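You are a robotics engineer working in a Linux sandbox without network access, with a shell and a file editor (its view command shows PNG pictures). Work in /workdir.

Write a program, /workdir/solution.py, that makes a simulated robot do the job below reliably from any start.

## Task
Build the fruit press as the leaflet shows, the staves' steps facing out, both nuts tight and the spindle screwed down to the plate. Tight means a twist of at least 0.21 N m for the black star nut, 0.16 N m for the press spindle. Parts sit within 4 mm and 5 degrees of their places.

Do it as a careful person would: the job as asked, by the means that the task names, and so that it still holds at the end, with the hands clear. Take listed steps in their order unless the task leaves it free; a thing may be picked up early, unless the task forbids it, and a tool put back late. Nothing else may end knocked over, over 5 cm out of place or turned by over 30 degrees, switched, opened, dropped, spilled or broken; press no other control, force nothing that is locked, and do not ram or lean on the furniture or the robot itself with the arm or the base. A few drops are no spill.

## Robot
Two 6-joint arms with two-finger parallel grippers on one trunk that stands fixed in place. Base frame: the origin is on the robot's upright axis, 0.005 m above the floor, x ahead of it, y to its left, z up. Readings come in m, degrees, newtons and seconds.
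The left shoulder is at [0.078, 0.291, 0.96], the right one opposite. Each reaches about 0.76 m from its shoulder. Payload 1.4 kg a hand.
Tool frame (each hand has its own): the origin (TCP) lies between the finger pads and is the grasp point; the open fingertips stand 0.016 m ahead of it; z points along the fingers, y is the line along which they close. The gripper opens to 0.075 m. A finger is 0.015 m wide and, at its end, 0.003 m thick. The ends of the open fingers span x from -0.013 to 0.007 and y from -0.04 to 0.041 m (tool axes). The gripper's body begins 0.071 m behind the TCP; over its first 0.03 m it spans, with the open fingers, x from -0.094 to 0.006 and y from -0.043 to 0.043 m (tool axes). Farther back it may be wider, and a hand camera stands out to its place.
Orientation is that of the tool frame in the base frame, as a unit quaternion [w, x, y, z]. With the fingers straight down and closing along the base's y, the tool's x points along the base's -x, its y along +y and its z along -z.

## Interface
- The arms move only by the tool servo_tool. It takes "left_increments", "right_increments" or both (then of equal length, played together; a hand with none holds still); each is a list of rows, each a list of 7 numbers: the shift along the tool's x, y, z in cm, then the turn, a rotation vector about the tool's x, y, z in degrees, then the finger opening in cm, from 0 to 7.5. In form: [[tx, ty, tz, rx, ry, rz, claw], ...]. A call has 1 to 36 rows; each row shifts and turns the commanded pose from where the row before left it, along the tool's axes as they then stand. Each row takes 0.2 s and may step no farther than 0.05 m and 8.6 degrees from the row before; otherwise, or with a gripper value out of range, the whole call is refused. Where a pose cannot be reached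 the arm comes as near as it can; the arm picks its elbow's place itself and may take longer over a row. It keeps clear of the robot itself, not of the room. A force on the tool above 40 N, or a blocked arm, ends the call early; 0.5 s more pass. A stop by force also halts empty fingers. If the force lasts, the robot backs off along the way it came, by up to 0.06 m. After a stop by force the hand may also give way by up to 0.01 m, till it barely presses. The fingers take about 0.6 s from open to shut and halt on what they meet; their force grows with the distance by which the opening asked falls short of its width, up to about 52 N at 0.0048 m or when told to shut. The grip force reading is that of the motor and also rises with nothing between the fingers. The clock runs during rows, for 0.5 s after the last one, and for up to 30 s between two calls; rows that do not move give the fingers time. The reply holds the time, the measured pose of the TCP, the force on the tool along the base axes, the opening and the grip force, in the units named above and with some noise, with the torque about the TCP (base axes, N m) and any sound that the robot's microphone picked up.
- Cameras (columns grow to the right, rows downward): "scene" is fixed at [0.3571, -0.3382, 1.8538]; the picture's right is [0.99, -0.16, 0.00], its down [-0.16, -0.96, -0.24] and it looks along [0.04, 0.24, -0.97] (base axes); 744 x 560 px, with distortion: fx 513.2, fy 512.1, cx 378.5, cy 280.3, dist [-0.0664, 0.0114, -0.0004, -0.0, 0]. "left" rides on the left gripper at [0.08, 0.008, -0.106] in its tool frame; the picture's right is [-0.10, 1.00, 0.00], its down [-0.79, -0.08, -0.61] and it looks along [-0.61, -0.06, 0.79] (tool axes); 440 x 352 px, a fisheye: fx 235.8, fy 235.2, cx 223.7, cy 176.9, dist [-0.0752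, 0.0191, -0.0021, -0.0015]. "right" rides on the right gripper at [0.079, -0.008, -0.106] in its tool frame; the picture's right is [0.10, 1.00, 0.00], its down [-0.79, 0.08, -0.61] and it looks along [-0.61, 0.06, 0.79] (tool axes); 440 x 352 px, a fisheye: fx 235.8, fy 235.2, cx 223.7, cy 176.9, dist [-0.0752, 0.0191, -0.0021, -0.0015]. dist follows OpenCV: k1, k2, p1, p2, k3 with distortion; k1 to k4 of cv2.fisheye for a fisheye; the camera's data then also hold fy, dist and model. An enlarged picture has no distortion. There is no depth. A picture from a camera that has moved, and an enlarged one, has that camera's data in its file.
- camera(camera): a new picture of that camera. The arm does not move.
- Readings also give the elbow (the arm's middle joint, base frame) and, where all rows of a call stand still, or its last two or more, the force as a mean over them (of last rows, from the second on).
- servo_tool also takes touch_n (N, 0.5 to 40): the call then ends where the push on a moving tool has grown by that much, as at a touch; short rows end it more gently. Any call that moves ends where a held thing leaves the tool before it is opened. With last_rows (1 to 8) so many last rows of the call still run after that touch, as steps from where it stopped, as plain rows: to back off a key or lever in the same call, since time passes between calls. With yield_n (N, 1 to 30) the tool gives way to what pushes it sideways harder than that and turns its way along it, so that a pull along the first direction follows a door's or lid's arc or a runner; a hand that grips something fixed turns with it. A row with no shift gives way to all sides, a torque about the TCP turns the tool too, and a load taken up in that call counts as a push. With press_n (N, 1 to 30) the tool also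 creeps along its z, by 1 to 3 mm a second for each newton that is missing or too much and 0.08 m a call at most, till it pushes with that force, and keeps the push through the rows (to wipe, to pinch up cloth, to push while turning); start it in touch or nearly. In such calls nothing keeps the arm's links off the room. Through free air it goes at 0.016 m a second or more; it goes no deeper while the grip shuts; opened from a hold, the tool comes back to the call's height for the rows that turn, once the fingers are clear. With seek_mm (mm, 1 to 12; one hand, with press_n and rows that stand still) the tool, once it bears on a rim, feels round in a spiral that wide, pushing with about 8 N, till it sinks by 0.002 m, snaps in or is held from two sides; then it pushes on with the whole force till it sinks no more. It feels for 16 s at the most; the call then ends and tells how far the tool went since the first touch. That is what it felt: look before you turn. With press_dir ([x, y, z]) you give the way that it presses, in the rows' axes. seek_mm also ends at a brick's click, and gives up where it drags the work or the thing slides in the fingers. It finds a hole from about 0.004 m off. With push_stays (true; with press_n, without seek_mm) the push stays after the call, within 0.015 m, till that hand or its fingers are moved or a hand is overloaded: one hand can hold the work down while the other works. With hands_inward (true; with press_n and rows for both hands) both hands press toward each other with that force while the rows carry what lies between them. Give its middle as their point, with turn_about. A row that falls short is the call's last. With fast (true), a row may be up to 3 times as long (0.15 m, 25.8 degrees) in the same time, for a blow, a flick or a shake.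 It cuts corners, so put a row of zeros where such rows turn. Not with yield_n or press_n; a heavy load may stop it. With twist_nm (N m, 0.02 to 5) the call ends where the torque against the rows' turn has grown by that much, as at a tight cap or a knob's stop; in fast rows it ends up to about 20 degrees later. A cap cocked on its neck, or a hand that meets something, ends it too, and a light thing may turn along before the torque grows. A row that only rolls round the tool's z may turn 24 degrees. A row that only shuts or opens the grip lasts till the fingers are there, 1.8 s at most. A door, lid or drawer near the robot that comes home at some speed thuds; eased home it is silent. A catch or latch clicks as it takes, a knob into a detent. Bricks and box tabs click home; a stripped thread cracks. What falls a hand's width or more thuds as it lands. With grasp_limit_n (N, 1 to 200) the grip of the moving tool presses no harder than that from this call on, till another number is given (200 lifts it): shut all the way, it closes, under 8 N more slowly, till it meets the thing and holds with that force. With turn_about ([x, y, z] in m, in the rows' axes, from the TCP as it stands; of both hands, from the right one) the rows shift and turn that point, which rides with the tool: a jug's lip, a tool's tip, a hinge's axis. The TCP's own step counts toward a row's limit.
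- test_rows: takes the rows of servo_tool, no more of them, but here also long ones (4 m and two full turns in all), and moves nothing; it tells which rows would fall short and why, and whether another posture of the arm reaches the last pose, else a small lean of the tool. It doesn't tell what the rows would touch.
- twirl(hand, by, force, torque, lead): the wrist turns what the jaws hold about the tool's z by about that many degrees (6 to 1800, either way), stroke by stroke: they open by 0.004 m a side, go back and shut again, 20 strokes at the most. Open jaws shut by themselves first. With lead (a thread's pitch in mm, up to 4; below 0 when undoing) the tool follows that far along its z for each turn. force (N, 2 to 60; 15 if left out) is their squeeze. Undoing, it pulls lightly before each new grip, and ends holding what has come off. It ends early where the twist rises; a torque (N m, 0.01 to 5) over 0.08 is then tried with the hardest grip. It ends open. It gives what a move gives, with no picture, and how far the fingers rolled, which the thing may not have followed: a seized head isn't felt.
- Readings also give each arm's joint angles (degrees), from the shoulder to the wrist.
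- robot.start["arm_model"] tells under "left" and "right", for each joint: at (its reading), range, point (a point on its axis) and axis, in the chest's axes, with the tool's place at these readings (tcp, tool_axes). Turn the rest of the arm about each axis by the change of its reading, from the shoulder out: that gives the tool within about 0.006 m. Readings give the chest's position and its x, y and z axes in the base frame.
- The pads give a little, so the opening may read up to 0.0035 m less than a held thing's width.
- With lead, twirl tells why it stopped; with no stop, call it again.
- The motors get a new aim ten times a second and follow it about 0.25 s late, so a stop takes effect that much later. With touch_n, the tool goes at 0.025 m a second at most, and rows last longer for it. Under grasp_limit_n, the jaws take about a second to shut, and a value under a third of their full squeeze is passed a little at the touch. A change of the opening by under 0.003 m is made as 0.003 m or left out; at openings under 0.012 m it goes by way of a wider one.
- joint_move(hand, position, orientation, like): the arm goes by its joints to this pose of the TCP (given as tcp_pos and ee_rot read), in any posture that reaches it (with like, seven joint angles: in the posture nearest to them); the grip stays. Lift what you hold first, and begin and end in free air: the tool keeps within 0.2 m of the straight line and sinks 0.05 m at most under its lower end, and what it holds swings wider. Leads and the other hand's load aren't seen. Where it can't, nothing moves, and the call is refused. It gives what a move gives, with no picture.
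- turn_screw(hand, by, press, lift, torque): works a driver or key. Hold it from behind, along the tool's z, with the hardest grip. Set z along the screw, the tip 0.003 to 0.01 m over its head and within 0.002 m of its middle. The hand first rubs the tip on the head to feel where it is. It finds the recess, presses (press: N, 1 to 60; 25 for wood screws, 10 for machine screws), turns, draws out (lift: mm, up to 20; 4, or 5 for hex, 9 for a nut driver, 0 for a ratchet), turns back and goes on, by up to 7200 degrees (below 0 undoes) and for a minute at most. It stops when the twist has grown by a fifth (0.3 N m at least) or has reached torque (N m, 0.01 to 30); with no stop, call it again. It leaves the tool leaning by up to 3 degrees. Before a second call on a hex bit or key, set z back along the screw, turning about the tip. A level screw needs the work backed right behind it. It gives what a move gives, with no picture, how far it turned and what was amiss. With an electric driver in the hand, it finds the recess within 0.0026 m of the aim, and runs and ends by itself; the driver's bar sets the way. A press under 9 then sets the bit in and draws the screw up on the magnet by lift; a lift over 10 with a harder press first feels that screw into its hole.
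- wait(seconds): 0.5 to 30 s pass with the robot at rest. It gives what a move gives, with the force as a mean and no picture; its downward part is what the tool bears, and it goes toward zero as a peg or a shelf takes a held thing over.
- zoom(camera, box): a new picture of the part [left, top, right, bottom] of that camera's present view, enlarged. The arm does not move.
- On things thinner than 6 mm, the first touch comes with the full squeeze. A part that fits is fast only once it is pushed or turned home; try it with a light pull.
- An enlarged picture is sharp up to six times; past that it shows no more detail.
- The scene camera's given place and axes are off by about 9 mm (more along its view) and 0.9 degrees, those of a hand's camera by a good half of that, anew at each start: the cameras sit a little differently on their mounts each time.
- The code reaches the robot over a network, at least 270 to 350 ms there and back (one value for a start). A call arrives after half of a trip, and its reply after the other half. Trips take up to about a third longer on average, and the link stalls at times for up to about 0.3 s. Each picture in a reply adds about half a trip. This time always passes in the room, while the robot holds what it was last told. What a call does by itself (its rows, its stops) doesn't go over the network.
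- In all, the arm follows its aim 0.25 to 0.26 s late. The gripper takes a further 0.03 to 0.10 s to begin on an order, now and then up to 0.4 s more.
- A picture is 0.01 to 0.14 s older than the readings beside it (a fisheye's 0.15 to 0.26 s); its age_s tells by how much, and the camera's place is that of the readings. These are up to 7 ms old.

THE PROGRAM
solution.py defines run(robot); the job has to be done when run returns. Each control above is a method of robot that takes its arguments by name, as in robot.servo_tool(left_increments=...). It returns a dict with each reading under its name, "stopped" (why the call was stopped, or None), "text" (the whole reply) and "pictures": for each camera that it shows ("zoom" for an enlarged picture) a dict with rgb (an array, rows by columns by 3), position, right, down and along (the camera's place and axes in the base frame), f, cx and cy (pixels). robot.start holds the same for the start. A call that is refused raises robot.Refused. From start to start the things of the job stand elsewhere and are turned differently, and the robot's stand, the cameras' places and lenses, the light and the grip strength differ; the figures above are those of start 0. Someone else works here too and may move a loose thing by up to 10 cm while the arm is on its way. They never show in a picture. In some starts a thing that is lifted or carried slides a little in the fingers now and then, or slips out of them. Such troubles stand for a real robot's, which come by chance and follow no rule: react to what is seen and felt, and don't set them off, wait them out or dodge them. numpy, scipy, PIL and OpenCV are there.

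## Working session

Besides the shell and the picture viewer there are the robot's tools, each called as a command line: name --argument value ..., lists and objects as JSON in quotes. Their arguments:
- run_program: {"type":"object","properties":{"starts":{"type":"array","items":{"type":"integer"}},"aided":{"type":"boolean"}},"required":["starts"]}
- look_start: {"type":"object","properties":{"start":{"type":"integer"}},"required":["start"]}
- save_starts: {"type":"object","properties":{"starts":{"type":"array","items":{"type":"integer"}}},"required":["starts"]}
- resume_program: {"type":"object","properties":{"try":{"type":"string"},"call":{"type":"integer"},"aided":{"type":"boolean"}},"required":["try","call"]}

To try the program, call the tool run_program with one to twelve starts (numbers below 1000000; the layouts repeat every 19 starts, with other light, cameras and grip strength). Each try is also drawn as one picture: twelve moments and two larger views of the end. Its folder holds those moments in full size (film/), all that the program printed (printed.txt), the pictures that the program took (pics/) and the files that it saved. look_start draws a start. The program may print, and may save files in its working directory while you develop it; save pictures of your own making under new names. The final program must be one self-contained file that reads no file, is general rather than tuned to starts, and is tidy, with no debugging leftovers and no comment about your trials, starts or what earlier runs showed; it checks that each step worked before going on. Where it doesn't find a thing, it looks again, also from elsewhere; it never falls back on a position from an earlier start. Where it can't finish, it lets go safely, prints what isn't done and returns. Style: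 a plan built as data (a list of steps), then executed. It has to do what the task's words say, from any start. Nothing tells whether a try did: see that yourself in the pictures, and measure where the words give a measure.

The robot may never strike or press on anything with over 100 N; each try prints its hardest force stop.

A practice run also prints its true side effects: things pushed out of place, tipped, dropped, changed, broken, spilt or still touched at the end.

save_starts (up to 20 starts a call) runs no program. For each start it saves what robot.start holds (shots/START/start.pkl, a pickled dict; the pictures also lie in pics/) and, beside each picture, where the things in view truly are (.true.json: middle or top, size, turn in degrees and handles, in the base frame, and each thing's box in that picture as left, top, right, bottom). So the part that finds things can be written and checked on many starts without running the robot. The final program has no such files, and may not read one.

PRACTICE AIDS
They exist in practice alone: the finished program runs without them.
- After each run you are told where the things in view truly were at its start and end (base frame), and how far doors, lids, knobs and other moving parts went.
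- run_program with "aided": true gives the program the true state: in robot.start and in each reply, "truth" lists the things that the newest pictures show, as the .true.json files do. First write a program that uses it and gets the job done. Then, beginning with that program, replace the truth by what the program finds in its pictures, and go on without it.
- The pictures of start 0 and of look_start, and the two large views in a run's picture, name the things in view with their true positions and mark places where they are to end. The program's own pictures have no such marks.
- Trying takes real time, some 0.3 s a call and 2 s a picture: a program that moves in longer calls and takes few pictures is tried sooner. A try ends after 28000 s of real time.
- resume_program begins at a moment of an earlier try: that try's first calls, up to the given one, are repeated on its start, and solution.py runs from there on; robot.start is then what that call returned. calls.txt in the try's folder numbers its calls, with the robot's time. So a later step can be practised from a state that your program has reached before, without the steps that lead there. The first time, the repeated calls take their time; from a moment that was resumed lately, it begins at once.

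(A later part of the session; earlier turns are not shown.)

run_program --starts '[1047,1048,1049,1050,1051,1052,1053,1054,1055,1056,1057,1058]'

```text
start 1047: the program ran to its end; ended at 3058 s after 1822 calls; force stops 0; side effects: none; picture: runs/048_start1047/film.png
truly, at the start (base frame, m): fruit press base middle [0.55, -0.05, 0.847], turned -89.0 degrees; white juice cup middle [0.368, -0.147, 0.761], turned -88.0 degrees; oak stave middle [0.692, 0.303, 0.791], turned -55.0 degrees; oak stave middle [0.421, 0.394, 0.791], turned 66.0 degrees; oak stave middle [0.3, 0.137, 0.791], turned 97.0 degrees; oak stave middle [0.295, 0.227, 0.791], turned 7.0 degrees; oak stave middle [0.459, 0.222, 0.791], turned 85.0 degrees; oak stave middle [0.286, 0.338, 0.791], turned 143.0 degrees; oak stave middle [0.361, 0.072, 0.791], turned -157.0 degrees; oak stave middle [0.518, 0.117, 0.791], turned -17.0 degrees; wide black hoop middle [0.553, 0.242, 0.752], turned -84.0 degrees; narrow steel hoop middle [0.653, -0.303, 0.752], turned -83.0 degrees; oak pressing plate middle [0.496, -0.276, 0.792], turned -111.0 degrees; red crossbar middle [0.36, -0.318, 0.755], turned -87.0 degrees; black star nut middle [0.323, 0.019, 0.752], turned 136.0 degrees; black star nut middle [0.356, -0.035, 0.752], turned 20.0 degrees
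truly, at the end (base frame, m): fruit press base middle [0.55, -0.05, 0.847], turned -89.0 degrees; white juice cup middle [0.466, -0.051, 0.777], turned -178.0 degrees; oak stave middle [0.623, -0.091, 0.853], turned -134.0 degrees; oak stave middle [0.639, -0.049, 0.853], turned -89.0 degrees; oak stave middle [0.522, -0.051, 0.853], turned 92.0 degrees; oak stave middle [0.621, -0.007, 0.853], turned -43.0 degrees; oak stave middle [0.538, -0.01, 0.853], turned 46.0 degrees; oak stave middle [0.582, -0.108, 0.853], turned -179.0 degrees; oak stave middle [0.54, -0.092, 0.853], turned 136.0 degrees; oak stave middle [0.58, 0.008, 0.853], turned 1.0 degrees; wide black hoop middle [0.58, -0.05, 0.83], turned 1.0 degrees; narrow steel hoop middle [0.58, -0.051, 0.887], turned 0.0 degrees; oak pressing plate middle [0.581, -0.049, 0.87], turned -108.0 degrees; red crossbar middle [0.581, -0.051, 0.935], turned -89.0 degrees; black star nut middle [0.582, -0.152, 0.948], turned 46.0 degrees; black star nut middle [0.578, 0.052, 0.948], turned 46.0 degrees

start 1048: the program ran to its end; ended at 1573 s after 918 calls; force stops 0; side effects: none; picture: runs/048_start1048/film.png
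truly, at the start (base frame, m): fruit press base middle [0.636, -0.203, 0.85], turned -98.0 degrees; white juice cup middle [0.393, -0.272, 0.764], turned 26.0 degrees; oak stave middle [0.413, -0.008, 0.794], turned -43.0 degrees; oak stave middle [0.61, 0.222, 0.794], turned 168.0 degrees; oak stave middle [0.411, 0.109, 0.794], turned -120.0 degrees; oak stave middle [0.451, 0.231, 0.794], turned -90.0 degrees; oak stave middle [0.569, 0.124, 0.794], turned 128.0 degrees; oak stave middle [0.395, 0.053, 0.794], turned -161.0 degrees; oak stave middle [0.547, 0.218, 0.794], turned 82.0 degrees; oak stave middle [0.559, 0.022, 0.794], turned 103.0 degrees; wide black hoop middle [0.675, 0.065, 0.755], turned -88.0 degrees; narrow steel hoop middle [0.66, -0.552, 0.755], turned -173.0 degrees; oak pressing plate middle [0.497, -0.416, 0.795], turned -85.0 degrees; red crossbar middle [0.397, -0.508, 0.758], turned -92.0 degrees; black star nut middle [0.446, -0.065, 0.755], turned -52.0 degrees; black star nut middle [0.414, -0.145, 0.755], turned 116.0 degrees
truly, at the end (base frame, m): fruit press base middle [0.636, -0.203, 0.85], turned -98.0 degrees; white juice cup middle [0.552, -0.191, 0.78], turned -56.0 degrees; oak stave middle [0.713, -0.173, 0.856], turned -52.0 degrees; oak stave middle [0.678, 0.213, 0.765], turned -107.0 degrees; oak stave middle [0.724, -0.216, 0.856], turned -97.0 degrees; oak stave middle [0.619, -0.241, 0.856], turned 127.0 degrees; oak stave middle [0.675, -0.149, 0.856], turned -9.0 degrees; oak stave middle [0.657, -0.265, 0.856], turned 171.0 degrees; oak stave middle [0.701, -0.254, 0.856], turned -144.0 degrees; oak stave middle [0.609, -0.198, 0.856], turned 82.0 degrees; wide black hoop middle [0.492, 0.023, 0.779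], turned -94.0 degrees; narrow steel hoop middle [0.66, -0.552, 0.755], turned -173.0 degrees; oak pressing plate middle [0.562, -0.43, 0.795], turned -85.0 degrees; red crossbar middle [0.397, -0.508, 0.758], turned -92.0 degrees; black star nut middle [0.446, -0.065, 0.755], turned -52.0 degrees; black star nut middle [0.414, -0.145, 0.755], turned 116.0 degrees

start 1049: the program ran to its end; ended at 3143 s after 1821 calls; force stops 0; side effects: none; picture: runs/048_start1049/film.png
truly, at the start (base frame, m): fruit press base middle [0.564, -0.092, 0.842], turned -95.0 degrees; white juice cup middle [0.367, -0.203, 0.755], turned 69.0 degrees; oak stave middle [0.452, 0.278, 0.794], turned 85.0 degrees; oak stave middle [0.554, 0.28, 0.786], turned 77.0 degrees; oak stave middle [0.385, 0.168, 0.786], turned -147.0 degrees; oak stave middle [0.376, 0.289, 0.786], turned 121.0 degrees; oak stave middle [0.387, 0.223, 0.786], turned 28.0 degrees; oak stave middle [0.587, 0.354, 0.786], turned -89.0 degrees; oak stave middle [0.422, 0.366, 0.786], turned -166.0 degrees; oak stave middle [0.357, 0.009, 0.786], turned -35.0 degrees; wide black hoop middle [0.628, 0.147, 0.746], turned -1.0 degrees; narrow steel hoop middle [0.722, -0.429, 0.746], turned 76.0 degrees; oak pressing plate middle [0.439, -0.323, 0.786], turned -93.0 degrees; red crossbar middle [0.337, -0.376, 0.749], turned 89.0 degrees; black star nut middle [0.407, 0.057, 0.746], turned 51.0 degrees; black star nut middle [0.38, -0.094, 0.746], turned 51.0 degrees
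truly, at the end (base frame, m): fruit press base middle [0.564, -0.092, 0.842], turned -96.0 degrees; white juice cup middle [0.479, -0.082, 0.771], turned 77.0 degrees; oak stave middle [0.557, -0.05, 0.848], turned 40.0 degrees; oak stave middle [0.651, -0.1, 0.848], turned -96.0 degrees; oak stave middle [0.549, -0.132, 0.848], turned 130.0 degrees; oak stave middle [0.536, -0.089, 0.848], turned 84.0 degrees; oak stave middle [0.6, -0.036, 0.848], turned -6.0 degrees; oak stave middle [0.631, -0.14, 0.848], turned -140.0 degrees; oak stave middle [0.588, -0.153, 0.848], turned 175.0 degrees; oak stave middle [0.638, -0.058, 0.848], turned -51.0 degrees; wide black hoop middle [0.592, -0.095, 0.824], turned -7.0 degrees; narrow steel hoop middle [0.593, -0.095, 0.881], turned 174.0 degrees; oak pressing plate middle [0.595, -0.095, 0.864], turned -107.0 degrees; red crossbar middle [0.594, -0.093, 0.929], turned 84.0 degrees; black star nut middle [0.584, -0.196, 0.942], turned 9.0 degrees; black star nut middle [0.604, 0.007, 0.942], turned 11.0 degrees

start 1050: the program ran to its end; ended at 2918 s after 1716 calls; force stops 0; side effects: none; picture: runs/048_start1050/film.png
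truly, at the start (base frame, m): fruit press base middle [0.58, 0.042, 0.849], turned -91.0 degrees; white juice cup middle [0.348, -0.01, 0.763], turned -114.0 degrees; oak stave middle [0.359, 0.27, 0.793], turned -31.0 degrees; oak stave middle [0.328, 0.149, 0.793], turned 131.0 degrees; oak stave middle [0.392, 0.148, 0.793], turned 14.0 degrees; oak stave middle [0.34, 0.213, 0.793], turned -26.0 degrees; oak stave middle [0.535, 0.304, 0.793], turned 10.0 degrees; oak stave middle [0.453, 0.543, 0.793], turned -119.0 degrees; oak stave middle [0.363, 0.378, 0.793], turned 82.0 degrees; oak stave middle [0.327, 0.07, 0.793], turned 170.0 degrees; wide black hoop middle [0.669, 0.291, 0.754], turned -77.0 degrees; narrow steel hoop middle [0.6, -0.201, 0.754], turned -6.0 degrees; oak pressing plate middle [0.437, -0.191, 0.794], turned -90.0 degrees; red crossbar middle [0.322, -0.211, 0.757], turned -96.0 degrees; black star nut middle [0.341, 0.322, 0.754], turned -154.0 degrees; black star nut middle [0.405, 0.088, 0.754], turned -110.0 degrees
truly, at the end (base frame, m): fruit press base middle [0.58, 0.042, 0.849], turned -91.0 degrees; white juice cup middle [0.496, 0.042, 0.779], turned -54.0 degrees; oak stave middle [0.669, 0.04, 0.855], turned -93.0 degrees; oak stave middle [0.57, 0.083, 0.855], turned 44.0 degrees; oak stave middle [0.611, 0.099, 0.855], turned -1.0 degrees; oak stave middle [0.652, 0.081, 0.855], turned -46.0 degrees; oak stave middle [0.568, 0.0, 0.855], turned 134.0 degrees; oak stave middle [0.65, 0.0, 0.855], turned -136.0 degrees; oak stave middle [0.61, -0.017, 0.855], turned -180.0 degrees; oak stave middle [0.552, 0.042, 0.855], turned 89.0 degrees; wide black hoop middle [0.61, 0.041, 0.832], turned -1.0 degrees; narrow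 steel hoop middle [0.609, 0.042, 0.889], turned -1.0 degrees; oak pressing plate middle [0.61, 0.04, 0.872], turned -56.0 degrees; red crossbar middle [0.611, 0.042, 0.937], turned -91.0 degrees; black star nut middle [0.608, -0.061, 0.95], turned 145.0 degrees; black star nut middle [0.612, 0.143, 0.95], turned -154.0 degrees

start 1051: the program ran to its end; ended at 1417 s after 783 calls; force stops 0; side effects: none; picture: runs/048_start1051/film.png
truly, at the start (base frame, m): fruit press base middle [0.669, -0.347, 0.834], turned -85.0 degrees; white juice cup middle [0.506, -0.439, 0.747], turned -90.0 degrees; oak stave middle [0.447, -0.184, 0.778], turned -45.0 degrees; oak stave middle [0.492, -0.305, 0.778], turned -81.0 degrees; oak stave middle [0.491, 0.092, 0.778], turned 83.0 degrees; oak stave middle [0.464, -0.347, 0.778], turned 94.0 degrees; oak stave middle [0.807, -0.145, 0.778], turned 111.0 degrees; oak stave middle [0.828, -0.342, 0.778], turned -175.0 degrees; oak stave middle [0.493, -0.234, 0.778], turned 146.0 degrees; oak stave middle [0.54, 0.092, 0.778], turned 26.0 degrees; wide black hoop middle [0.703, 0.019, 0.738], turned -72.0 degrees; narrow steel hoop middle [0.783, -0.724, 0.738], turned 60.0 degrees; oak pressing plate middle [0.603, -0.562, 0.778], turned -171.0 degrees; red crossbar middle [0.497, -0.616, 0.741], turned -81.0 degrees; black star nut middle [0.731, -0.144, 0.738], turned -110.0 degrees; black star nut middle [0.441, -0.108, 0.738], turned -153.0 degrees
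truly, at the end (base frame, m): fruit press base middle [0.669, -0.347, 0.834], turned -85.0 degrees; white juice cup middle [0.585, -0.355, 0.763], turned -145.0 degrees; oak stave middle [0.744, -0.382, 0.84], turned -132.0 degrees; oak stave middle [0.736, -0.299, 0.84], turned -40.0 degrees; oak stave middle [0.757, -0.339, 0.84], turned -87.0 degrees; oak stave middle [0.661, -0.389, 0.84], turned 140.0 degrees; oak stave middle [0.641, -0.349, 0.84], turned 95.0 degrees; oak stave middle [0.828, -0.342, 0.778], turned -175.0 degrees; oak stave middle [0.704, -0.402, 0.84], turned -175.0 degrees; oak stave middle [0.654, -0.306, 0.84], turned 50.0 degrees; wide black hoop middle [0.554, 0.171, 0.738], turned -157.0 degrees; narrow steel hoop middle [0.783, -0.724, 0.738], turned 60.0 degrees; oak pressing plate middle [0.603, -0.562, 0.778], turned -171.0 degrees; red crossbar middle [0.497, -0.616, 0.741], turned -81.0 degrees; black star nut middle [0.731, -0.144, 0.738], turned -110.0 degrees; black star nut middle [0.441, -0.108, 0.738], turned -153.0 degrees

start 1052: the program ran to its end; ended at 3876 s after 2301 calls; force stops 0; side effects: none; picture: runs/048_start1052/film.png
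truly, at the start (base frame, m): fruit press base middle [0.586, 0.051, 0.843], turned -83.0 degrees; white juice cup middle [0.427, -0.036, 0.757], turned 87.0 degrees; oak stave middle [0.38, 0.423, 0.787], turned 3.0 degrees; oak stave middle [0.464, 0.437, 0.787], turned 23.0 degrees; oak stave middle [0.369, 0.072, 0.787], turned -101.0 degrees; oak stave middle [0.55, 0.478, 0.787], turned 39.0 degrees; oak stave middle [0.571, 0.235, 0.759], turned 105.0 degrees; oak stave middle [0.714, 0.255, 0.787], turned 7.0 degrees; oak stave middle [0.355, 0.198, 0.787], turned 87.0 degrees; oak stave middle [0.379, 0.145, 0.787], turned -31.0 degrees; wide black hoop middle [0.6, 0.311, 0.748], turned -83.0 degrees; narrow steel hoop middle [0.756, -0.197, 0.748], turned -80.0 degrees; oak pressing plate middle [0.597, -0.201, 0.788], turned -68.0 degrees; red crossbar middle [0.433, -0.337, 0.751], turned -96.0 degrees; black star nut middle [0.424, 0.089, 0.748], turned 0.0 degrees; black star nut middle [0.431, 0.032, 0.748], turned -68.0 degrees
truly, at the end (base frame, m): fruit press base middle [0.586, 0.05, 0.843], turned -83.0 degrees; white juice cup middle [0.502, 0.041, 0.773], turned 17.0 degrees; oak stave middle [0.661, 0.017, 0.849], turned -129.0 degrees; oak stave middle [0.558, 0.047, 0.849], turned 97.0 degrees; oak stave middle [0.623, -0.004, 0.849], turned -175.0 degrees; oak stave middle [0.609, 0.111, 0.849], turned 6.0 degrees; oak stave middle [0.674, 0.06, 0.849], turned -83.0 degrees; oak stave middle [0.57, 0.09, 0.849], turned 52.0 degrees; oak stave middle [0.58, 0.007, 0.849], turned 141.0 degrees; oak stave middle [0.652, 0.099, 0.849], turned -38.0 degrees; wide black hoop middle [0.615, 0.053, 0.826], turned -173.0 degrees; narrow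 steel hoop middle [0.615, 0.054, 0.883], turned 6.0 degrees; oak pressing plate middle [0.615, 0.054, 0.866], turned -70.0 degrees; red crossbar middle [0.614, 0.054, 0.931], turned -83.0 degrees; black star nut middle [0.627, -0.048, 0.944], turned -15.0 degrees; black star nut middle [0.604, 0.155, 0.944], turned -107.0 degrees

start 1053: the program ran to its end; ended at 4113 s after 2152 calls; force stops 0; side effects: none; picture: runs/048_start1053/film.png
truly, at the start (base frame, m): fruit press base middle [0.555, -0.17, 0.843], turned -51.0 degrees; white juice cup middle [0.337, -0.053, 0.757], turned -146.0 degrees; oak stave middle [0.631, 0.243, 0.787], turned 0.0 degrees; oak stave middle [0.69, 0.312, 0.787], turned 70.0 degrees; oak stave middle [0.53, 0.084, 0.787], turned -75.0 degrees; oak stave middle [0.416, -0.014, 0.787], turned 163.0 degrees; oak stave middle [0.765, 0.305, 0.787], turned -117.0 degrees; oak stave middle [0.68, -0.07, 0.787], turned 83.0 degrees; oak stave middle [0.807, -0.019, 0.787], turned -83.0 degrees; oak stave middle [0.458, 0.1, 0.787], turned 123.0 degrees; wide black hoop middle [0.879, 0.099, 0.748], turned -30.0 degrees; narrow steel hoop middle [0.413, -0.366, 0.748], turned -138.0 degrees; oak pressing plate middle [0.323, -0.233, 0.788], turned -160.0 degrees; red crossbar middle [0.17, -0.167, 0.751], turned -142.0 degrees; black star nut middle [0.478, 0.034, 0.748], turned -176.0 degrees; black star nut middle [0.373, 0.017, 0.748], turned 34.0 degrees
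truly, at the end (base frame, m): fruit press base middle [0.555, -0.17, 0.843], turned -51.0 degrees; white juice cup middle [0.488, -0.222, 0.773], turned -98.0 degrees; oak stave middle [0.623, -0.114, 0.849], turned -51.0 degrees; oak stave middle [0.541, -0.105, 0.849], turned 39.0 degrees; oak stave middle [0.636, -0.157, 0.849], turned -96.0 degrees; oak stave middle [0.532, -0.187, 0.849], turned 129.0 degrees; oak stave middle [0.615, -0.195, 0.849], turned -141.0 degrees; oak stave middle [0.584, -0.093, 0.849], turned -6.0 degrees; oak stave middle [0.572, -0.208, 0.849], turned 174.0 degrees; oak stave middle [0.52, -0.144, 0.849], turned 84.0 degrees; wide black hoop middle [0.578, -0.152, 0.826], turned 40.0 degrees; narrow steel hoop middle [0.578, -0.149, 0.883], turned -141.0 degrees; oak pressing plate middle [0.577, -0.15, 0.866], turned -88.0 degrees; red crossbar middle [0.579, -0.152, 0.931], turned -51.0 degrees; black star nut middle [0.642, -0.23, 0.944], turned -168.0 degrees; black star nut middle [0.513, -0.072, 0.944], turned 68.0 degrees

start 1054: the program ran to its end; ended at 3083 s after 1703 calls; force stops 0; side effects: none; picture: runs/048_start1054/film.png
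truly, at the start (base frame, m): fruit press base middle [0.578, -0.07, 0.837], turned -93.0 degrees; white juice cup middle [0.399, -0.114, 0.751], turned 165.0 degrees; oak stave middle [0.45, 0.35, 0.781], turned -65.0 degrees; oak stave middle [0.386, 0.173, 0.781], turned -16.0 degrees; oak stave middle [0.417, 0.065, 0.781], turned 6.0 degrees; oak stave middle [0.503, 0.358, 0.781], turned -85.0 degrees; oak stave middle [0.557, 0.172, 0.781], turned 91.0 degrees; oak stave middle [0.544, 0.116, 0.781], turned 96.0 degrees; oak stave middle [0.406, 0.02, 0.781], turned -7.0 degrees; oak stave middle [0.573, 0.329, 0.781], turned -30.0 degrees; wide black hoop middle [0.661, 0.197, 0.742], turned -97.0 degrees; narrow steel hoop middle [0.688, -0.427, 0.742], turned 137.0 degrees; oak pressing plate middle [0.47, -0.282, 0.782], turned -75.0 degrees; red crossbar middle [0.367, -0.303, 0.745], turned -93.0 degrees; black star nut middle [0.37, 0.114, 0.742], turned -50.0 degrees; black star nut middle [0.37, -0.045, 0.742], turned -102.0 degrees
truly, at the end (base frame, m): fruit press base middle [0.578, -0.07, 0.837], turned -93.0 degrees; white juice cup middle [0.494, -0.065, 0.767], turned 106.0 degrees; oak stave middle [0.666, -0.075, 0.843], turned -93.0 degrees; oak stave middle [0.651, -0.033, 0.843], turned -48.0 degrees; oak stave middle [0.612, -0.013, 0.843], turned -3.0 degrees; oak stave middle [0.648, -0.115, 0.843], turned -138.0 degrees; oak stave middle [0.569, -0.028, 0.843], turned 42.0 degrees; oak stave middle [0.565, -0.111, 0.843], turned 132.0 degrees; oak stave middle [0.55, -0.068, 0.843], turned 87.0 degrees; oak stave middle [0.606, -0.129, 0.843], turned 177.0 degrees; wide black hoop middle [0.607, -0.072, 0.82], turned 177.0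 degrees; narrow steel hoop middle [0.61, -0.071, 0.877], turned 177.0 degrees; oak pressing plate middle [0.609, -0.073, 0.86], turned -64.0 degrees; red crossbar middle [0.607, -0.071, 0.925], turned -93.0 degrees; black star nut middle [0.613, 0.03, 0.938], turned -102.0 degrees; black star nut middle [0.603, -0.173, 0.938], turned -179.0 degrees

start 1055: the program ran to its end; ended at 3898 s after 2086 calls; force stops 0; side effects: none; picture: runs/048_start1055/film.png
truly, at the start (base frame, m): fruit press base middle [0.688, 0.049, 0.851], turned -83.0 degrees; white juice cup middle [0.489, -0.038, 0.765], turned 75.0 degrees; oak stave middle [0.549, 0.442, 0.795], turned 32.0 degrees; oak stave middle [0.499, 0.181, 0.795], turned 178.0 degrees; oak stave middle [0.736, 0.235, 0.795], turned -128.0 degrees; oak stave middle [0.464, 0.503, 0.795], turned 78.0 degrees; oak stave middle [0.449, 0.195, 0.795], turned -124.0 degrees; oak stave middle [0.666, 0.203, 0.795], turned 0.0 degrees; oak stave middle [0.664, 0.35, 0.795], turned 120.0 degrees; oak stave middle [0.446, 0.273, 0.795], turned -8.0 degrees; wide black hoop middle [0.813, 0.422, 0.756], turned -67.0 degrees; narrow steel hoop middle [0.864, -0.271, 0.756], turned 168.0 degrees; oak pressing plate middle [0.572, -0.163, 0.796], turned -77.0 degrees; red crossbar middle [0.48, -0.272, 0.759], turned -82.0 degrees; black star nut middle [0.492, 0.118, 0.756], turned 142.0 degrees; black star nut middle [0.483, 0.06, 0.756], turned 16.0 degrees
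truly, at the end (base frame, m): fruit press base middle [0.568, 0.043, 0.851], turned -81.0 degrees; white juice cup middle [0.485, 0.031, 0.781], turned 40.0 degrees; oak stave middle [0.589, 0.106, 0.857], turned 10.0 degrees; oak stave middle [0.607, -0.01, 0.857], turned -172.0 degrees; oak stave middle [0.656, 0.056, 0.857], turned -81.0 degrees; oak stave middle [0.541, 0.038, 0.857], turned 99.0 degrees; oak stave middle [0.645, 0.013, 0.857], turned -127.0 degrees; oak stave middle [0.564, 0.0, 0.857], turned 144.0 degrees; oak stave middle [0.551, 0.082, 0.857], turned 54.0 degrees; oak stave middle [0.633, 0.095, 0.857], turned -36.0 degrees; wide black hoop middle [0.599, 0.048, 0.834], turned 9.0 degrees; narrow steel hoop middle [0.597, 0.048, 0.891], turned -171.0 degrees; oak pressing plate middle [0.597, 0.049, 0.874], turned -134.0 degrees; red crossbar middle [0.599, 0.048, 0.939], turned -81.0 degrees; black star nut middle [0.614, -0.053, 0.952], turned 16.0 degrees; black star nut middle [0.582, 0.148, 0.952], turned 30.0 degrees

start 1056: the program ran to its end; ended at 3905 s after 2331 calls; force stops 0; side effects: none; picture: runs/048_start1056/film.png
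truly, at the start (base frame, m): fruit press base middle [0.603, -0.152, 0.847], turned -96.0 degrees; white juice cup middle [0.413, -0.22, 0.761], turned 165.0 degrees; oak stave middle [0.417, 0.106, 0.791], turned -128.0 degrees; oak stave middle [0.533, 0.348, 0.791], turned -167.0 degrees; oak stave middle [0.604, 0.283, 0.791], turned -69.0 degrees; oak stave middle [0.697, -0.004, 0.791], turned -161.0 degrees; oak stave middle [0.43, 0.177, 0.791], turned -16.0 degrees; oak stave middle [0.447, -0.076, 0.791], turned -106.0 degrees; oak stave middle [0.498, 0.274, 0.791], turned 165.0 degrees; oak stave middle [0.576, 0.068, 0.791], turned 138.0 degrees; wide black hoop middle [0.741, 0.207, 0.752], turned -10.0 degrees; narrow steel hoop middle [0.726, -0.475, 0.752], turned -165.0 degrees; oak pressing plate middle [0.493, -0.363, 0.792], turned -64.0 degrees; red crossbar middle [0.358, -0.444, 0.755], turned 89.0 degrees; black star nut middle [0.436, -0.13, 0.752], turned 144.0 degrees; black star nut middle [0.458, -0.012, 0.752], turned -26.0 degrees
truly, at the end (base frame, m): fruit press base middle [0.602, -0.151, 0.847], turned -96.0 degrees; white juice cup middle [0.518, -0.141, 0.777], turned 177.0 degrees; oak stave middle [0.587, -0.191, 0.853], turned 129.0 degrees; oak stave middle [0.669, -0.199, 0.853], turned -141.0 degrees; oak stave middle [0.638, -0.097, 0.853], turned -6.0 degrees; oak stave middle [0.627, -0.212, 0.853], turned 174.0 degrees; oak stave middle [0.69, -0.16, 0.853], turned -96.0 degrees; oak stave middle [0.677, -0.117, 0.853], turned -50.0 degrees; oak stave middle [0.596, -0.109, 0.853], turned 39.0 degrees; oak stave middle [0.574, -0.148, 0.853], turned 84.0 degrees; wide black hoop middle [0.633, -0.154, 0.83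], turned -6.0 degrees; narrow steel hoop middle [0.631, -0.154, 0.887], turned 174.0 degrees; oak pressing plate middle [0.632, -0.156, 0.87], turned -70.0 degrees; red crossbar middle [0.632, -0.153, 0.935], turned 84.0 degrees; black star nut middle [0.642, -0.053, 0.948], turned 95.0 degrees; black star nut middle [0.622, -0.256, 0.948], turned -37.0 degrees

start 1057: the program ran to its end; ended at 3767 s after 2165 calls; force stops 0; side effects: none; picture: runs/048_start1057/film.png
truly, at the start (base frame, m): fruit press base middle [0.53, -0.193, 0.841], turned -127.0 degrees; white juice cup middle [0.324, -0.158, 0.755], turned -123.0 degrees; oak stave middle [0.644, -0.039, 0.785], turned 136.0 degrees; oak stave middle [0.696, 0.046, 0.785], turned 5.0 degrees; oak stave middle [0.485, -0.007, 0.785], turned -140.0 degrees; oak stave middle [0.376, -0.088, 0.785], turned 176.0 degrees; oak stave middle [0.732, -0.226, 0.785], turned -121.0 degrees; oak stave middle [0.451, 0.077, 0.785], turned 146.0 degrees; oak stave middle [0.601, 0.242, 0.785], turned -97.0 degrees; oak stave middle [0.419, 0.052, 0.785], turned -44.0 degrees; wide black hoop middle [0.886, -0.05, 0.746], turned -93.0 degrees; narrow steel hoop middle [0.396, -0.444, 0.746], turned 69.0 degrees; oak pressing plate middle [0.309, -0.281, 0.786], turned -123.0 degrees; red crossbar middle [0.193, -0.273, 0.749], turned -133.0 degrees; black star nut middle [0.406, 0.0, 0.746], turned 153.0 degrees; black star nut middle [0.521, 0.147, 0.746], turned 106.0 degrees
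truly, at the end (base frame, m): fruit press base middle [0.53, -0.192, 0.841], turned -127.0 degrees; white juice cup middle [0.462, -0.142, 0.771], turned -83.0 degrees; oak stave middle [0.546, -0.153, 0.847], turned 7.0 degrees; oak stave middle [0.59, -0.164, 0.847], turned -37.0 degrees; oak stave middle [0.519, -0.257, 0.847], turned 142.0 degrees; oak stave middle [0.562, -0.269, 0.847], turned -173.0 degrees; oak stave middle [0.507, -0.175, 0.847], turned 55.0 degrees; oak stave middle [0.496, -0.218, 0.847], turned 98.0 degrees; oak stave middle [0.601, -0.246, 0.847], turned -126.0 degrees; oak stave middle [0.612, -0.202, 0.847], turned -82.0 degrees; wide black hoop middle [0.555, -0.21, 0.824], turned 143.0 degrees; narrow steel hoop middle [0.555, -0.21, 0.881], turned -38.0 degrees; oak pressing plate middle [0.555, -0.21, 0.864], turned 158.0 degrees; red crossbar middle [0.554, -0.211, 0.929], turned 53.0 degrees; black star nut middle [0.492, -0.292, 0.942], turned 76.0 degrees; black star nut middle [0.616, -0.129, 0.942], turned 99.0 degrees

start 1058: the program ran to its end; ended at 2944 s after 1634 calls; force stops 0; side effects: none; picture: runs/048_start1058/film.png
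truly, at the start (base frame, m): fruit press base middle [0.535, 0.108, 0.836], turned -73.0 degrees; white juice cup middle [0.447, 0.334, 0.75], turned 9.0 degrees; oak stave middle [0.283, 0.195, 0.78], turned 105.0 degrees; oak stave middle [0.407, 0.445, 0.78], turned -128.0 degrees; oak stave middle [0.304, 0.503, 0.78], turned -77.0 degrees; oak stave middle [0.538, 0.288, 0.78], turned 129.0 degrees; oak stave middle [0.633, 0.332, 0.78], turned -21.0 degrees; oak stave middle [0.351, 0.065, 0.78], turned -34.0 degrees; oak stave middle [0.27, 0.318, 0.78], turned 137.0 degrees; oak stave middle [0.243, 0.428, 0.78], turned 51.0 degrees; wide black hoop middle [0.538, 0.502, 0.741], turned -176.0 degrees; narrow steel hoop middle [0.625, -0.174, 0.741], turned -100.0 degrees; oak pressing plate middle [0.449, -0.14, 0.781], turned -103.0 degrees; red crossbar middle [0.347, -0.204, 0.744], turned -79.0 degrees; black star nut middle [0.29, 0.074, 0.741], turned 139.0 degrees; black star nut middle [0.331, -0.015, 0.741], turned -31.0 degrees
truly, at the end (base frame, m): fruit press base middle [0.535, 0.108, 0.836], turned -73.0 degrees; white juice cup middle [0.454, 0.083, 0.766], turned 39.0 degrees; oak stave middle [0.512, 0.144, 0.842], turned 61.0 degrees; oak stave middle [0.536, 0.065, 0.842], turned 152.0 degrees; oak stave middle [0.615, 0.088, 0.842], turned -118.0 degrees; oak stave middle [0.508, 0.099, 0.842], turned 107.0 degrees; oak stave middle [0.62, 0.133, 0.842], turned -73.0 degrees; oak stave middle [0.547, 0.173, 0.842], turned 17.0 degrees; oak stave middle [0.592, 0.168, 0.842], turned -29.0 degrees; oak stave middle [0.581, 0.061, 0.842], turned -163.0 degrees; wide black hoop middle [0.564, 0.117, 0.819], turned -163.0 degrees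; narrow steel hoop middle [0.564, 0.117, 0.876], turned -163.0 degrees; oak pressing plate middle [0.564, 0.117, 0.859], turned -80.0 degrees; red crossbar middle [0.564, 0.117, 0.924], turned -73.0 degrees; black star nut middle [0.534, 0.214, 0.937], turned 167.0 degrees; black star nut middle [0.593, 0.019, 0.937], turned 28.0 degrees
```

```bash
cd /workdir && ./tr 048 200 14
```

```text
== 1047 real 4579 cpu 156 MB 482
[1822 3052] The press is built.
== 1048 real 1940 cpu 203 MB 362
[452 710] TROUBLE stave 5 the fingers did not close properly on the stave insert_stave:333, insert:325, fetch:189, take:176, pick_up:84, take_hold:76]
[465 726] suspect stave 0.347 155.15 [ 6.23 -1.37 0. ]
[470 741] suspect stave 0.321 159.8 [-3.16 -3.28 0. ]
   1x[492 780] searched [0.54 0.21 0.79] 2 []
[795 1263] suspect plate 0.044 271.1 [0.36 3.28 0. ]
   1x[817 1304] searched [ 0.49 -0.42 0.79] 2 []
[850 1383] TROUBLE stave 8 no hand can bring the stave to its place insert_stave:333, insert:325, fetch:189, take:173, free_part:126]
   1x[869 1442] searched [0.68 0.21 0.79] 2 []
[893 1500] TROUBLE stave 8 no hand can bring the stave to its place insert_stave:333, insert:325, fetch:189, take:173, free_part:126]
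   1x[912 1562] searched [0.68 0.21 0.79] 2 []
[918 1562] TROUBLE stave 8 no hand can bring the stave to its place insert_stave:333, insert:325, fetch:189, take:173, free_part:126]
[918 1562] Not done: stave 8; the black hoop round the staves feet; the steel hoop on the staves steps; the plate in the basket; the crossbar on the posts; the first nut on its thread; the first nut t
== 1049 real 4637 cpu 150 MB 428
[1821 3138] The press is built.
== 1050 real 4491 cpu 159 MB 405
[1716 2914] The press is built.
== 1051 real 1955 cpu 405 MB 339
[721 1260] TROUBLE stave 8 no hand can bring the stave to its place insert_stave:333, insert:325, fetch:189, take:173, free_part:126]
   1x[745 1336] searched [ 0.83 -0.34 0.77] 2 []
[754 1336] TROUBLE stave 8 no hand can bring the stave to its place insert_stave:333, insert:325, fetch:189, take:173, free_part:126]
   1x[774 1405] searched [ 0.83 -0.34 0.77] 2 []
[783 1405] TROUBLE stave 8 no hand can bring the stave to its place insert_stave:333, insert:325, fetch:189, take:173, free_part:126]
[783 1405] Not done: stave 8; the black hoop round the staves feet; the steel hoop on the staves steps; the plate in the basket; the crossbar on the posts; the first nut on its thread; the first nut t
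== 1052 real 6551 cpu 235 MB 418
[1955 3201] TROUBLE the spindle in its thread the spindle does not sit in the fingers start_thread:74, look:222, inspect:102]
[2301 3872] The press is built.
== 1053 real 6078 cpu 689 MB 459
[928 1744] TROUBLE the black hoop round the staves feet the black hoop is not where it was expected insert:325, fetch:189, take:173, free_part:118, draw_near:102, rake_near:93, drag_near:75, drag:65, 
   1x[962 1813] searched [0.83 0.25 0.78] 2 []
[1002 1912] TROUBLE the black hoop round the staves feet the black hoop is not where it was expected insert:325, fetch:189, take:173, free_part:118, draw_near:102, rake_near:93, drag_near:75, drag:65,
   1x[1036 1977] searched [0.83 0.25 0.78] 2 []
[2152 4109] The press is built.
== 1054 real 4640 cpu 142 MB 409
[1703 3079] The press is built.
== 1055 real 5484 cpu 305 MB 439
[818 1420] TROUBLE the black hoop round the staves feet the black hoop is not where it was expected insert:325, fetch:189, take:173, free_part:118, draw_near:102, rake_near:93, drag_near:75, drag:65, 
   1x[854 1478] searched [0.65 0.4 0.78] 2 []
[2086 3891] The press is built.
== 1056 real 5663 cpu 188 MB 354
[607 914] suspect steel hoop 0.724 226.4 [ 4.71 -3.8 0. ]
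[1790 2984] TROUBLE the spindle in its thread the fingers did not close properly on the spindle start_thread:56, fetch:189, take:176, pick_up:84, take_hold:76]
[1820 3032] TROUBLE the spindle in its thread the fingers did not close properly on the spindle start_thread:56, fetch:189, take:176, pick_up:84, take_hold:76]
[1846 3068] TROUBLE the spindle in its thread the fingers did not close properly on the spindle start_thread:56, fetch:189, take:176, pick_up:84, take_hold:76]
   1x[1868 3098] searched [ 0.52 -0.5 0.78] 2 []
[1892 3139] TROUBLE the spindle in its thread the fingers did not close properly on the spindle start_thread:56, fetch:189, take:176, pick_up:84, take_hold:76]
   1x[1914 3168] searched [ 0.52 -0.5 0.78] 2 []
[1937 3208] TROUBLE the spindle in its thread the fingers did not close properly on the spindle start_thread:56, fetch:189, take:176, pick_up:84, take_hold:76]
   1x[1959 3237] searched [ 0.52 -0.5 0.78] 2 []
[1980 3271] TROUBLE the spindle in its thread the fingers did not close properly on the spindle start_thread:56, fetch:189, take:176, pick_up:84, take_hold:76]
[2010 3315] TROUBLE the spindle in its thread the fingers did not close properly on the spindle start_thread:56, fetch:189, take:176, pick_up:84, take_hold:76]
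   1x[2032 3344] searched [ 0.52 -0.5 0.78] 2 []
[2331 3900] The press is built.
== 1057 real 5747 cpu 394 MB 445
[436 626] suspect stave 0.078 411.5 [-6.71 0.74 0. ]
   1x[458 662] searched [ 0.65 -0.03 0.77] 2 []
[821 1284] TROUBLE the black hoop round the staves feet the black hoop is not where it was expected insert:325, fetch:189, take:173, free_part:118, draw_near:102, rake_near:93, drag_near:75, drag:65, 
   1x[857 1355] searched [0.74 0.01 0.78] 2 []
[979 1615] TROUBLE the black hoop round the staves feet stopped in row 9 (right hand): the held thing left the tool insert:325, fetch:189, take:176, pick_up:86, lift2:10, lift:214, glide:208, follow:1
   1x[999 1642] searched [ 0.29 -0.66 0.78] 2 []
[1893 3273] !! servo_tool None ["right hand out of reach, approached as far as the arm can: row 5 (row 5: the arm would meet the robots body; short by 0.004 m and 0.0 degrees)"]
[2165 3764] The press is built.
== 1058 real 4509 cpu 139 MB 438
[1634 2940] The press is built.
```

```bash
cd /workdir && cat tr lr; wc -l src/*; cat src/z_main.py
```

```text
#!/bin/bash
for d in runs/$1_*; do echo "== ${d#*start} $(grep CHECKPOINT $d/log.txt | tail -1 | cut -d' ' -f5-)"; grep "TROUBLE\|suspect\|searched\|built\|Not done\|REFUSED\|Traceback\|INJECT\|!!" $d/log.txt | grep -v "!!.*left the tool\|None .*stops so far" | sed "s/np.int64//g; s/np.float64//g; s/  */ /g; s/ in its pocket, step outward//; s/; the commanded pose is now the measured one//g; s/\['run:[0-9]*', //; s/'//g" | awk '/searched/{n++; s=$0; next} {if(n) print "   " n "x" s; n=0; print} END{if(n) print "   " n "x" s}' | cut -c1-${2:-170} | head -${3:-14}; done
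#!/bin/bash
# lr dir from to [exclusions]
awk -v a=$2 -v b=$3 '{n=substr($1,2)+0} n>=a&&n<=b' runs/$1/log.txt | grep -v "cand\|nudge\|None .*stops so far${4:+\\|$4}" | sed 's/np.int64//g; s/np.float64//g; s/  */ /g; s/\[ /[/g; s/\(\.[0-9][0-9]\)[0-9]*/\1/g; s/^\[\([0-9]*\) [0-9]*\]/\1/' | cut -c1-150 | awk '/^[0-9]* fit /{f=$0; sub(/.*fit/,"",f); n++; next} {print $0 (n?" |" n "x" f:""); n=0}'
   205 src/a_geom.py
   175 src/b_models.py
   438 src/c_vision.py
    83 src/d_kin.py
   284 src/e_arm.py
   394 src/f_plan.py
   105 src/g_find.py
   424 src/h_world.py
   350 src/i_skills.py
   129 src/j_screw.py
   126 src/k_reach.py
   104 src/z_main.py
  2817 total


# ---------------------------------------------------------------- the job

Step = namedtuple("Step", "what skill kind count places gates degrees thread pitch torque", defaults=(None, 1, None, (), 1.5, 0, 0, 0))


def turned(count, *place, phase=0):
    """Poses at a place on the press (mm), evenly turned."""
    return yawed((phase + np.arange(count) * 360 / count) * DEG, np.array(place) * MM)


POCKETS = turned(8, 0, 0, 0) @ pose(np.array([0, 58.5, 60]) * MM)
POST_ENDS = np.vstack([turned(24, x, 0, 194) for x in (-102, 102)])
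PLAN = [
    Step("the cup under the spout", slide_in, CUP, 1, turned(24, 0, -115, 14.2)),
    *[Step(f"stave {k} in its pocket, step outward", insert_stave, STAVE, k, POCKETS, [(16, 0.7)]) for k in range(1, 9)],
    Step("the black hoop round the staves' feet", insert, BLACK_HOOP, 1, turned(2, 0, 0, 76, phase=90), [(79, 2), (57, 0.9)]),
    Step("the steel hoop on the staves' steps", insert, STEEL_HOOP, 1, turned(2, 0, 0, 133, phase=90), [(22, 1.3)]),
    Step("the plate in the basket", insert, PLATE, 1, turned(24, 0, 0, 76), [(79, 1.3)]),
    Step("the crossbar on the posts", insert, BAR, 1, turned(2, 0, 0, 178), [(27, 0.7)], (1, 1, 0.4)),
    Step("the first nut on its thread", start_thread, NUT, 1, POST_ENDS, [(11, 0.7)], thread=7.6, pitch=1.25),
    Step("the first nut tight", tighten, NUT, 1, pitch=1.25, torque=0.21),
    Step("the second nut on its thread", start_thread, NUT, 2, POST_ENDS, [(11, 0.7)], thread=7.6, pitch=1.25),
    Step("the second nut tight", tighten, NUT, 2, pitch=1.25, torque=0.21),
    Step("the spindle in its thread", start_thread, SPINDLE, 1, turned(24, 0, 0, 173), [(27, 0.9)], thread=16.8, pitch=4),
    Step("the spindle tight on the plate", tighten, SPINDLE, 1, pitch=4, torque=0.16),
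]


def undone(world):
    return [step for step in PLAN if sum(thing.tight or not step.torque for thing in world.fitted(step.kind)) < step.count]


def free_hands(world):
    """Put down what the hands still hold, or leave it where it is half in its place, and get the fingers clear."""
    for arm in world.arms:
        if thing := arm.held:
            arm.grip(0, thing.kind.squeeze)
            if not grasps_that_fit(arm, thing.kind).any() and arm.width < 0.0025:
                world.forget(thing)
                thing.put(thing.T, world.level)
                arm.held = None
            elif thing.place and thing.sits_well(thread=world.steps[thing.kind].thread):
                let_go(world, arm, thing.T, world.base)
            else:
                with contextlib.suppress(Trouble):
                    inspect(world, arm, [arm.eye, world.eye], [thing], 0.008)
                try:
                    put_down(world, arm, shun=world.last_seen or None)
                except Blocked:
                    set_down_here(world, arm)
        if clearance(arm, arm.q, world.things) < 0.012:
            arm.grip(max(arm.opening, arm.width + 0.006 * (arm.width > arm.opening + 0.002)))
            arm.travel([displaced(arm, arm.q, height * Z) for height in (0.015, 0.04)])


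def audit(world):
    """Look closely at all that is fitted."""
    for kind in world.steps:
        for thing in world.fitted(kind) if kind is NUT else ():
            world.check([thing])
        if kind not in (NUT, STAVE):
            world.check(world.fitted(kind))
    world.park()
    world.review()
    world.park()


def run(robot):
    world, setbacks, shaken = World(robot, PLAN), Counter(), False
    while True:
        what = "".join(step.what for step in undone(world)[:1]) or "the last check"
        try:
            if not world.surveyed:
                world.survey()
            if shaken:
                free_hands(world)
                for thing in world.things:
                    world.classify(thing)
                world.park()
            world.review()
            CHECKPOINT(world, f"step{len(PLAN) - len(undone(world))}")  # DEV
            shaken = False
            if steps := undone(world):
                steps[0].skill(world, steps[0])
                continue
            audit(world)
            if not undone(world):
                return print("The press is built.")
            raise Trouble("not everything sits well")
        except (Trouble, robot.Refused) as trouble:
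            print(f"Setback with {what}: {trouble}")
            LOG("TROUBLE", what, trouble, TRACE())  # DEV
            shaken = True
            for arm in world.arms:
                arm.flops = np.vstack([arm.flops, arm.q])
            setbacks[what] += 5 if isinstance(trouble, Hopeless) else 1
            if setbacks[what] >= 15:
                break
    for tidy_up in (free_hands, World.park):
        with contextlib.suppress(Trouble, robot.Refused):
            tidy_up(world)
    print("Not done:", "; ".join(step.what for step in undone(world)) or what)
```

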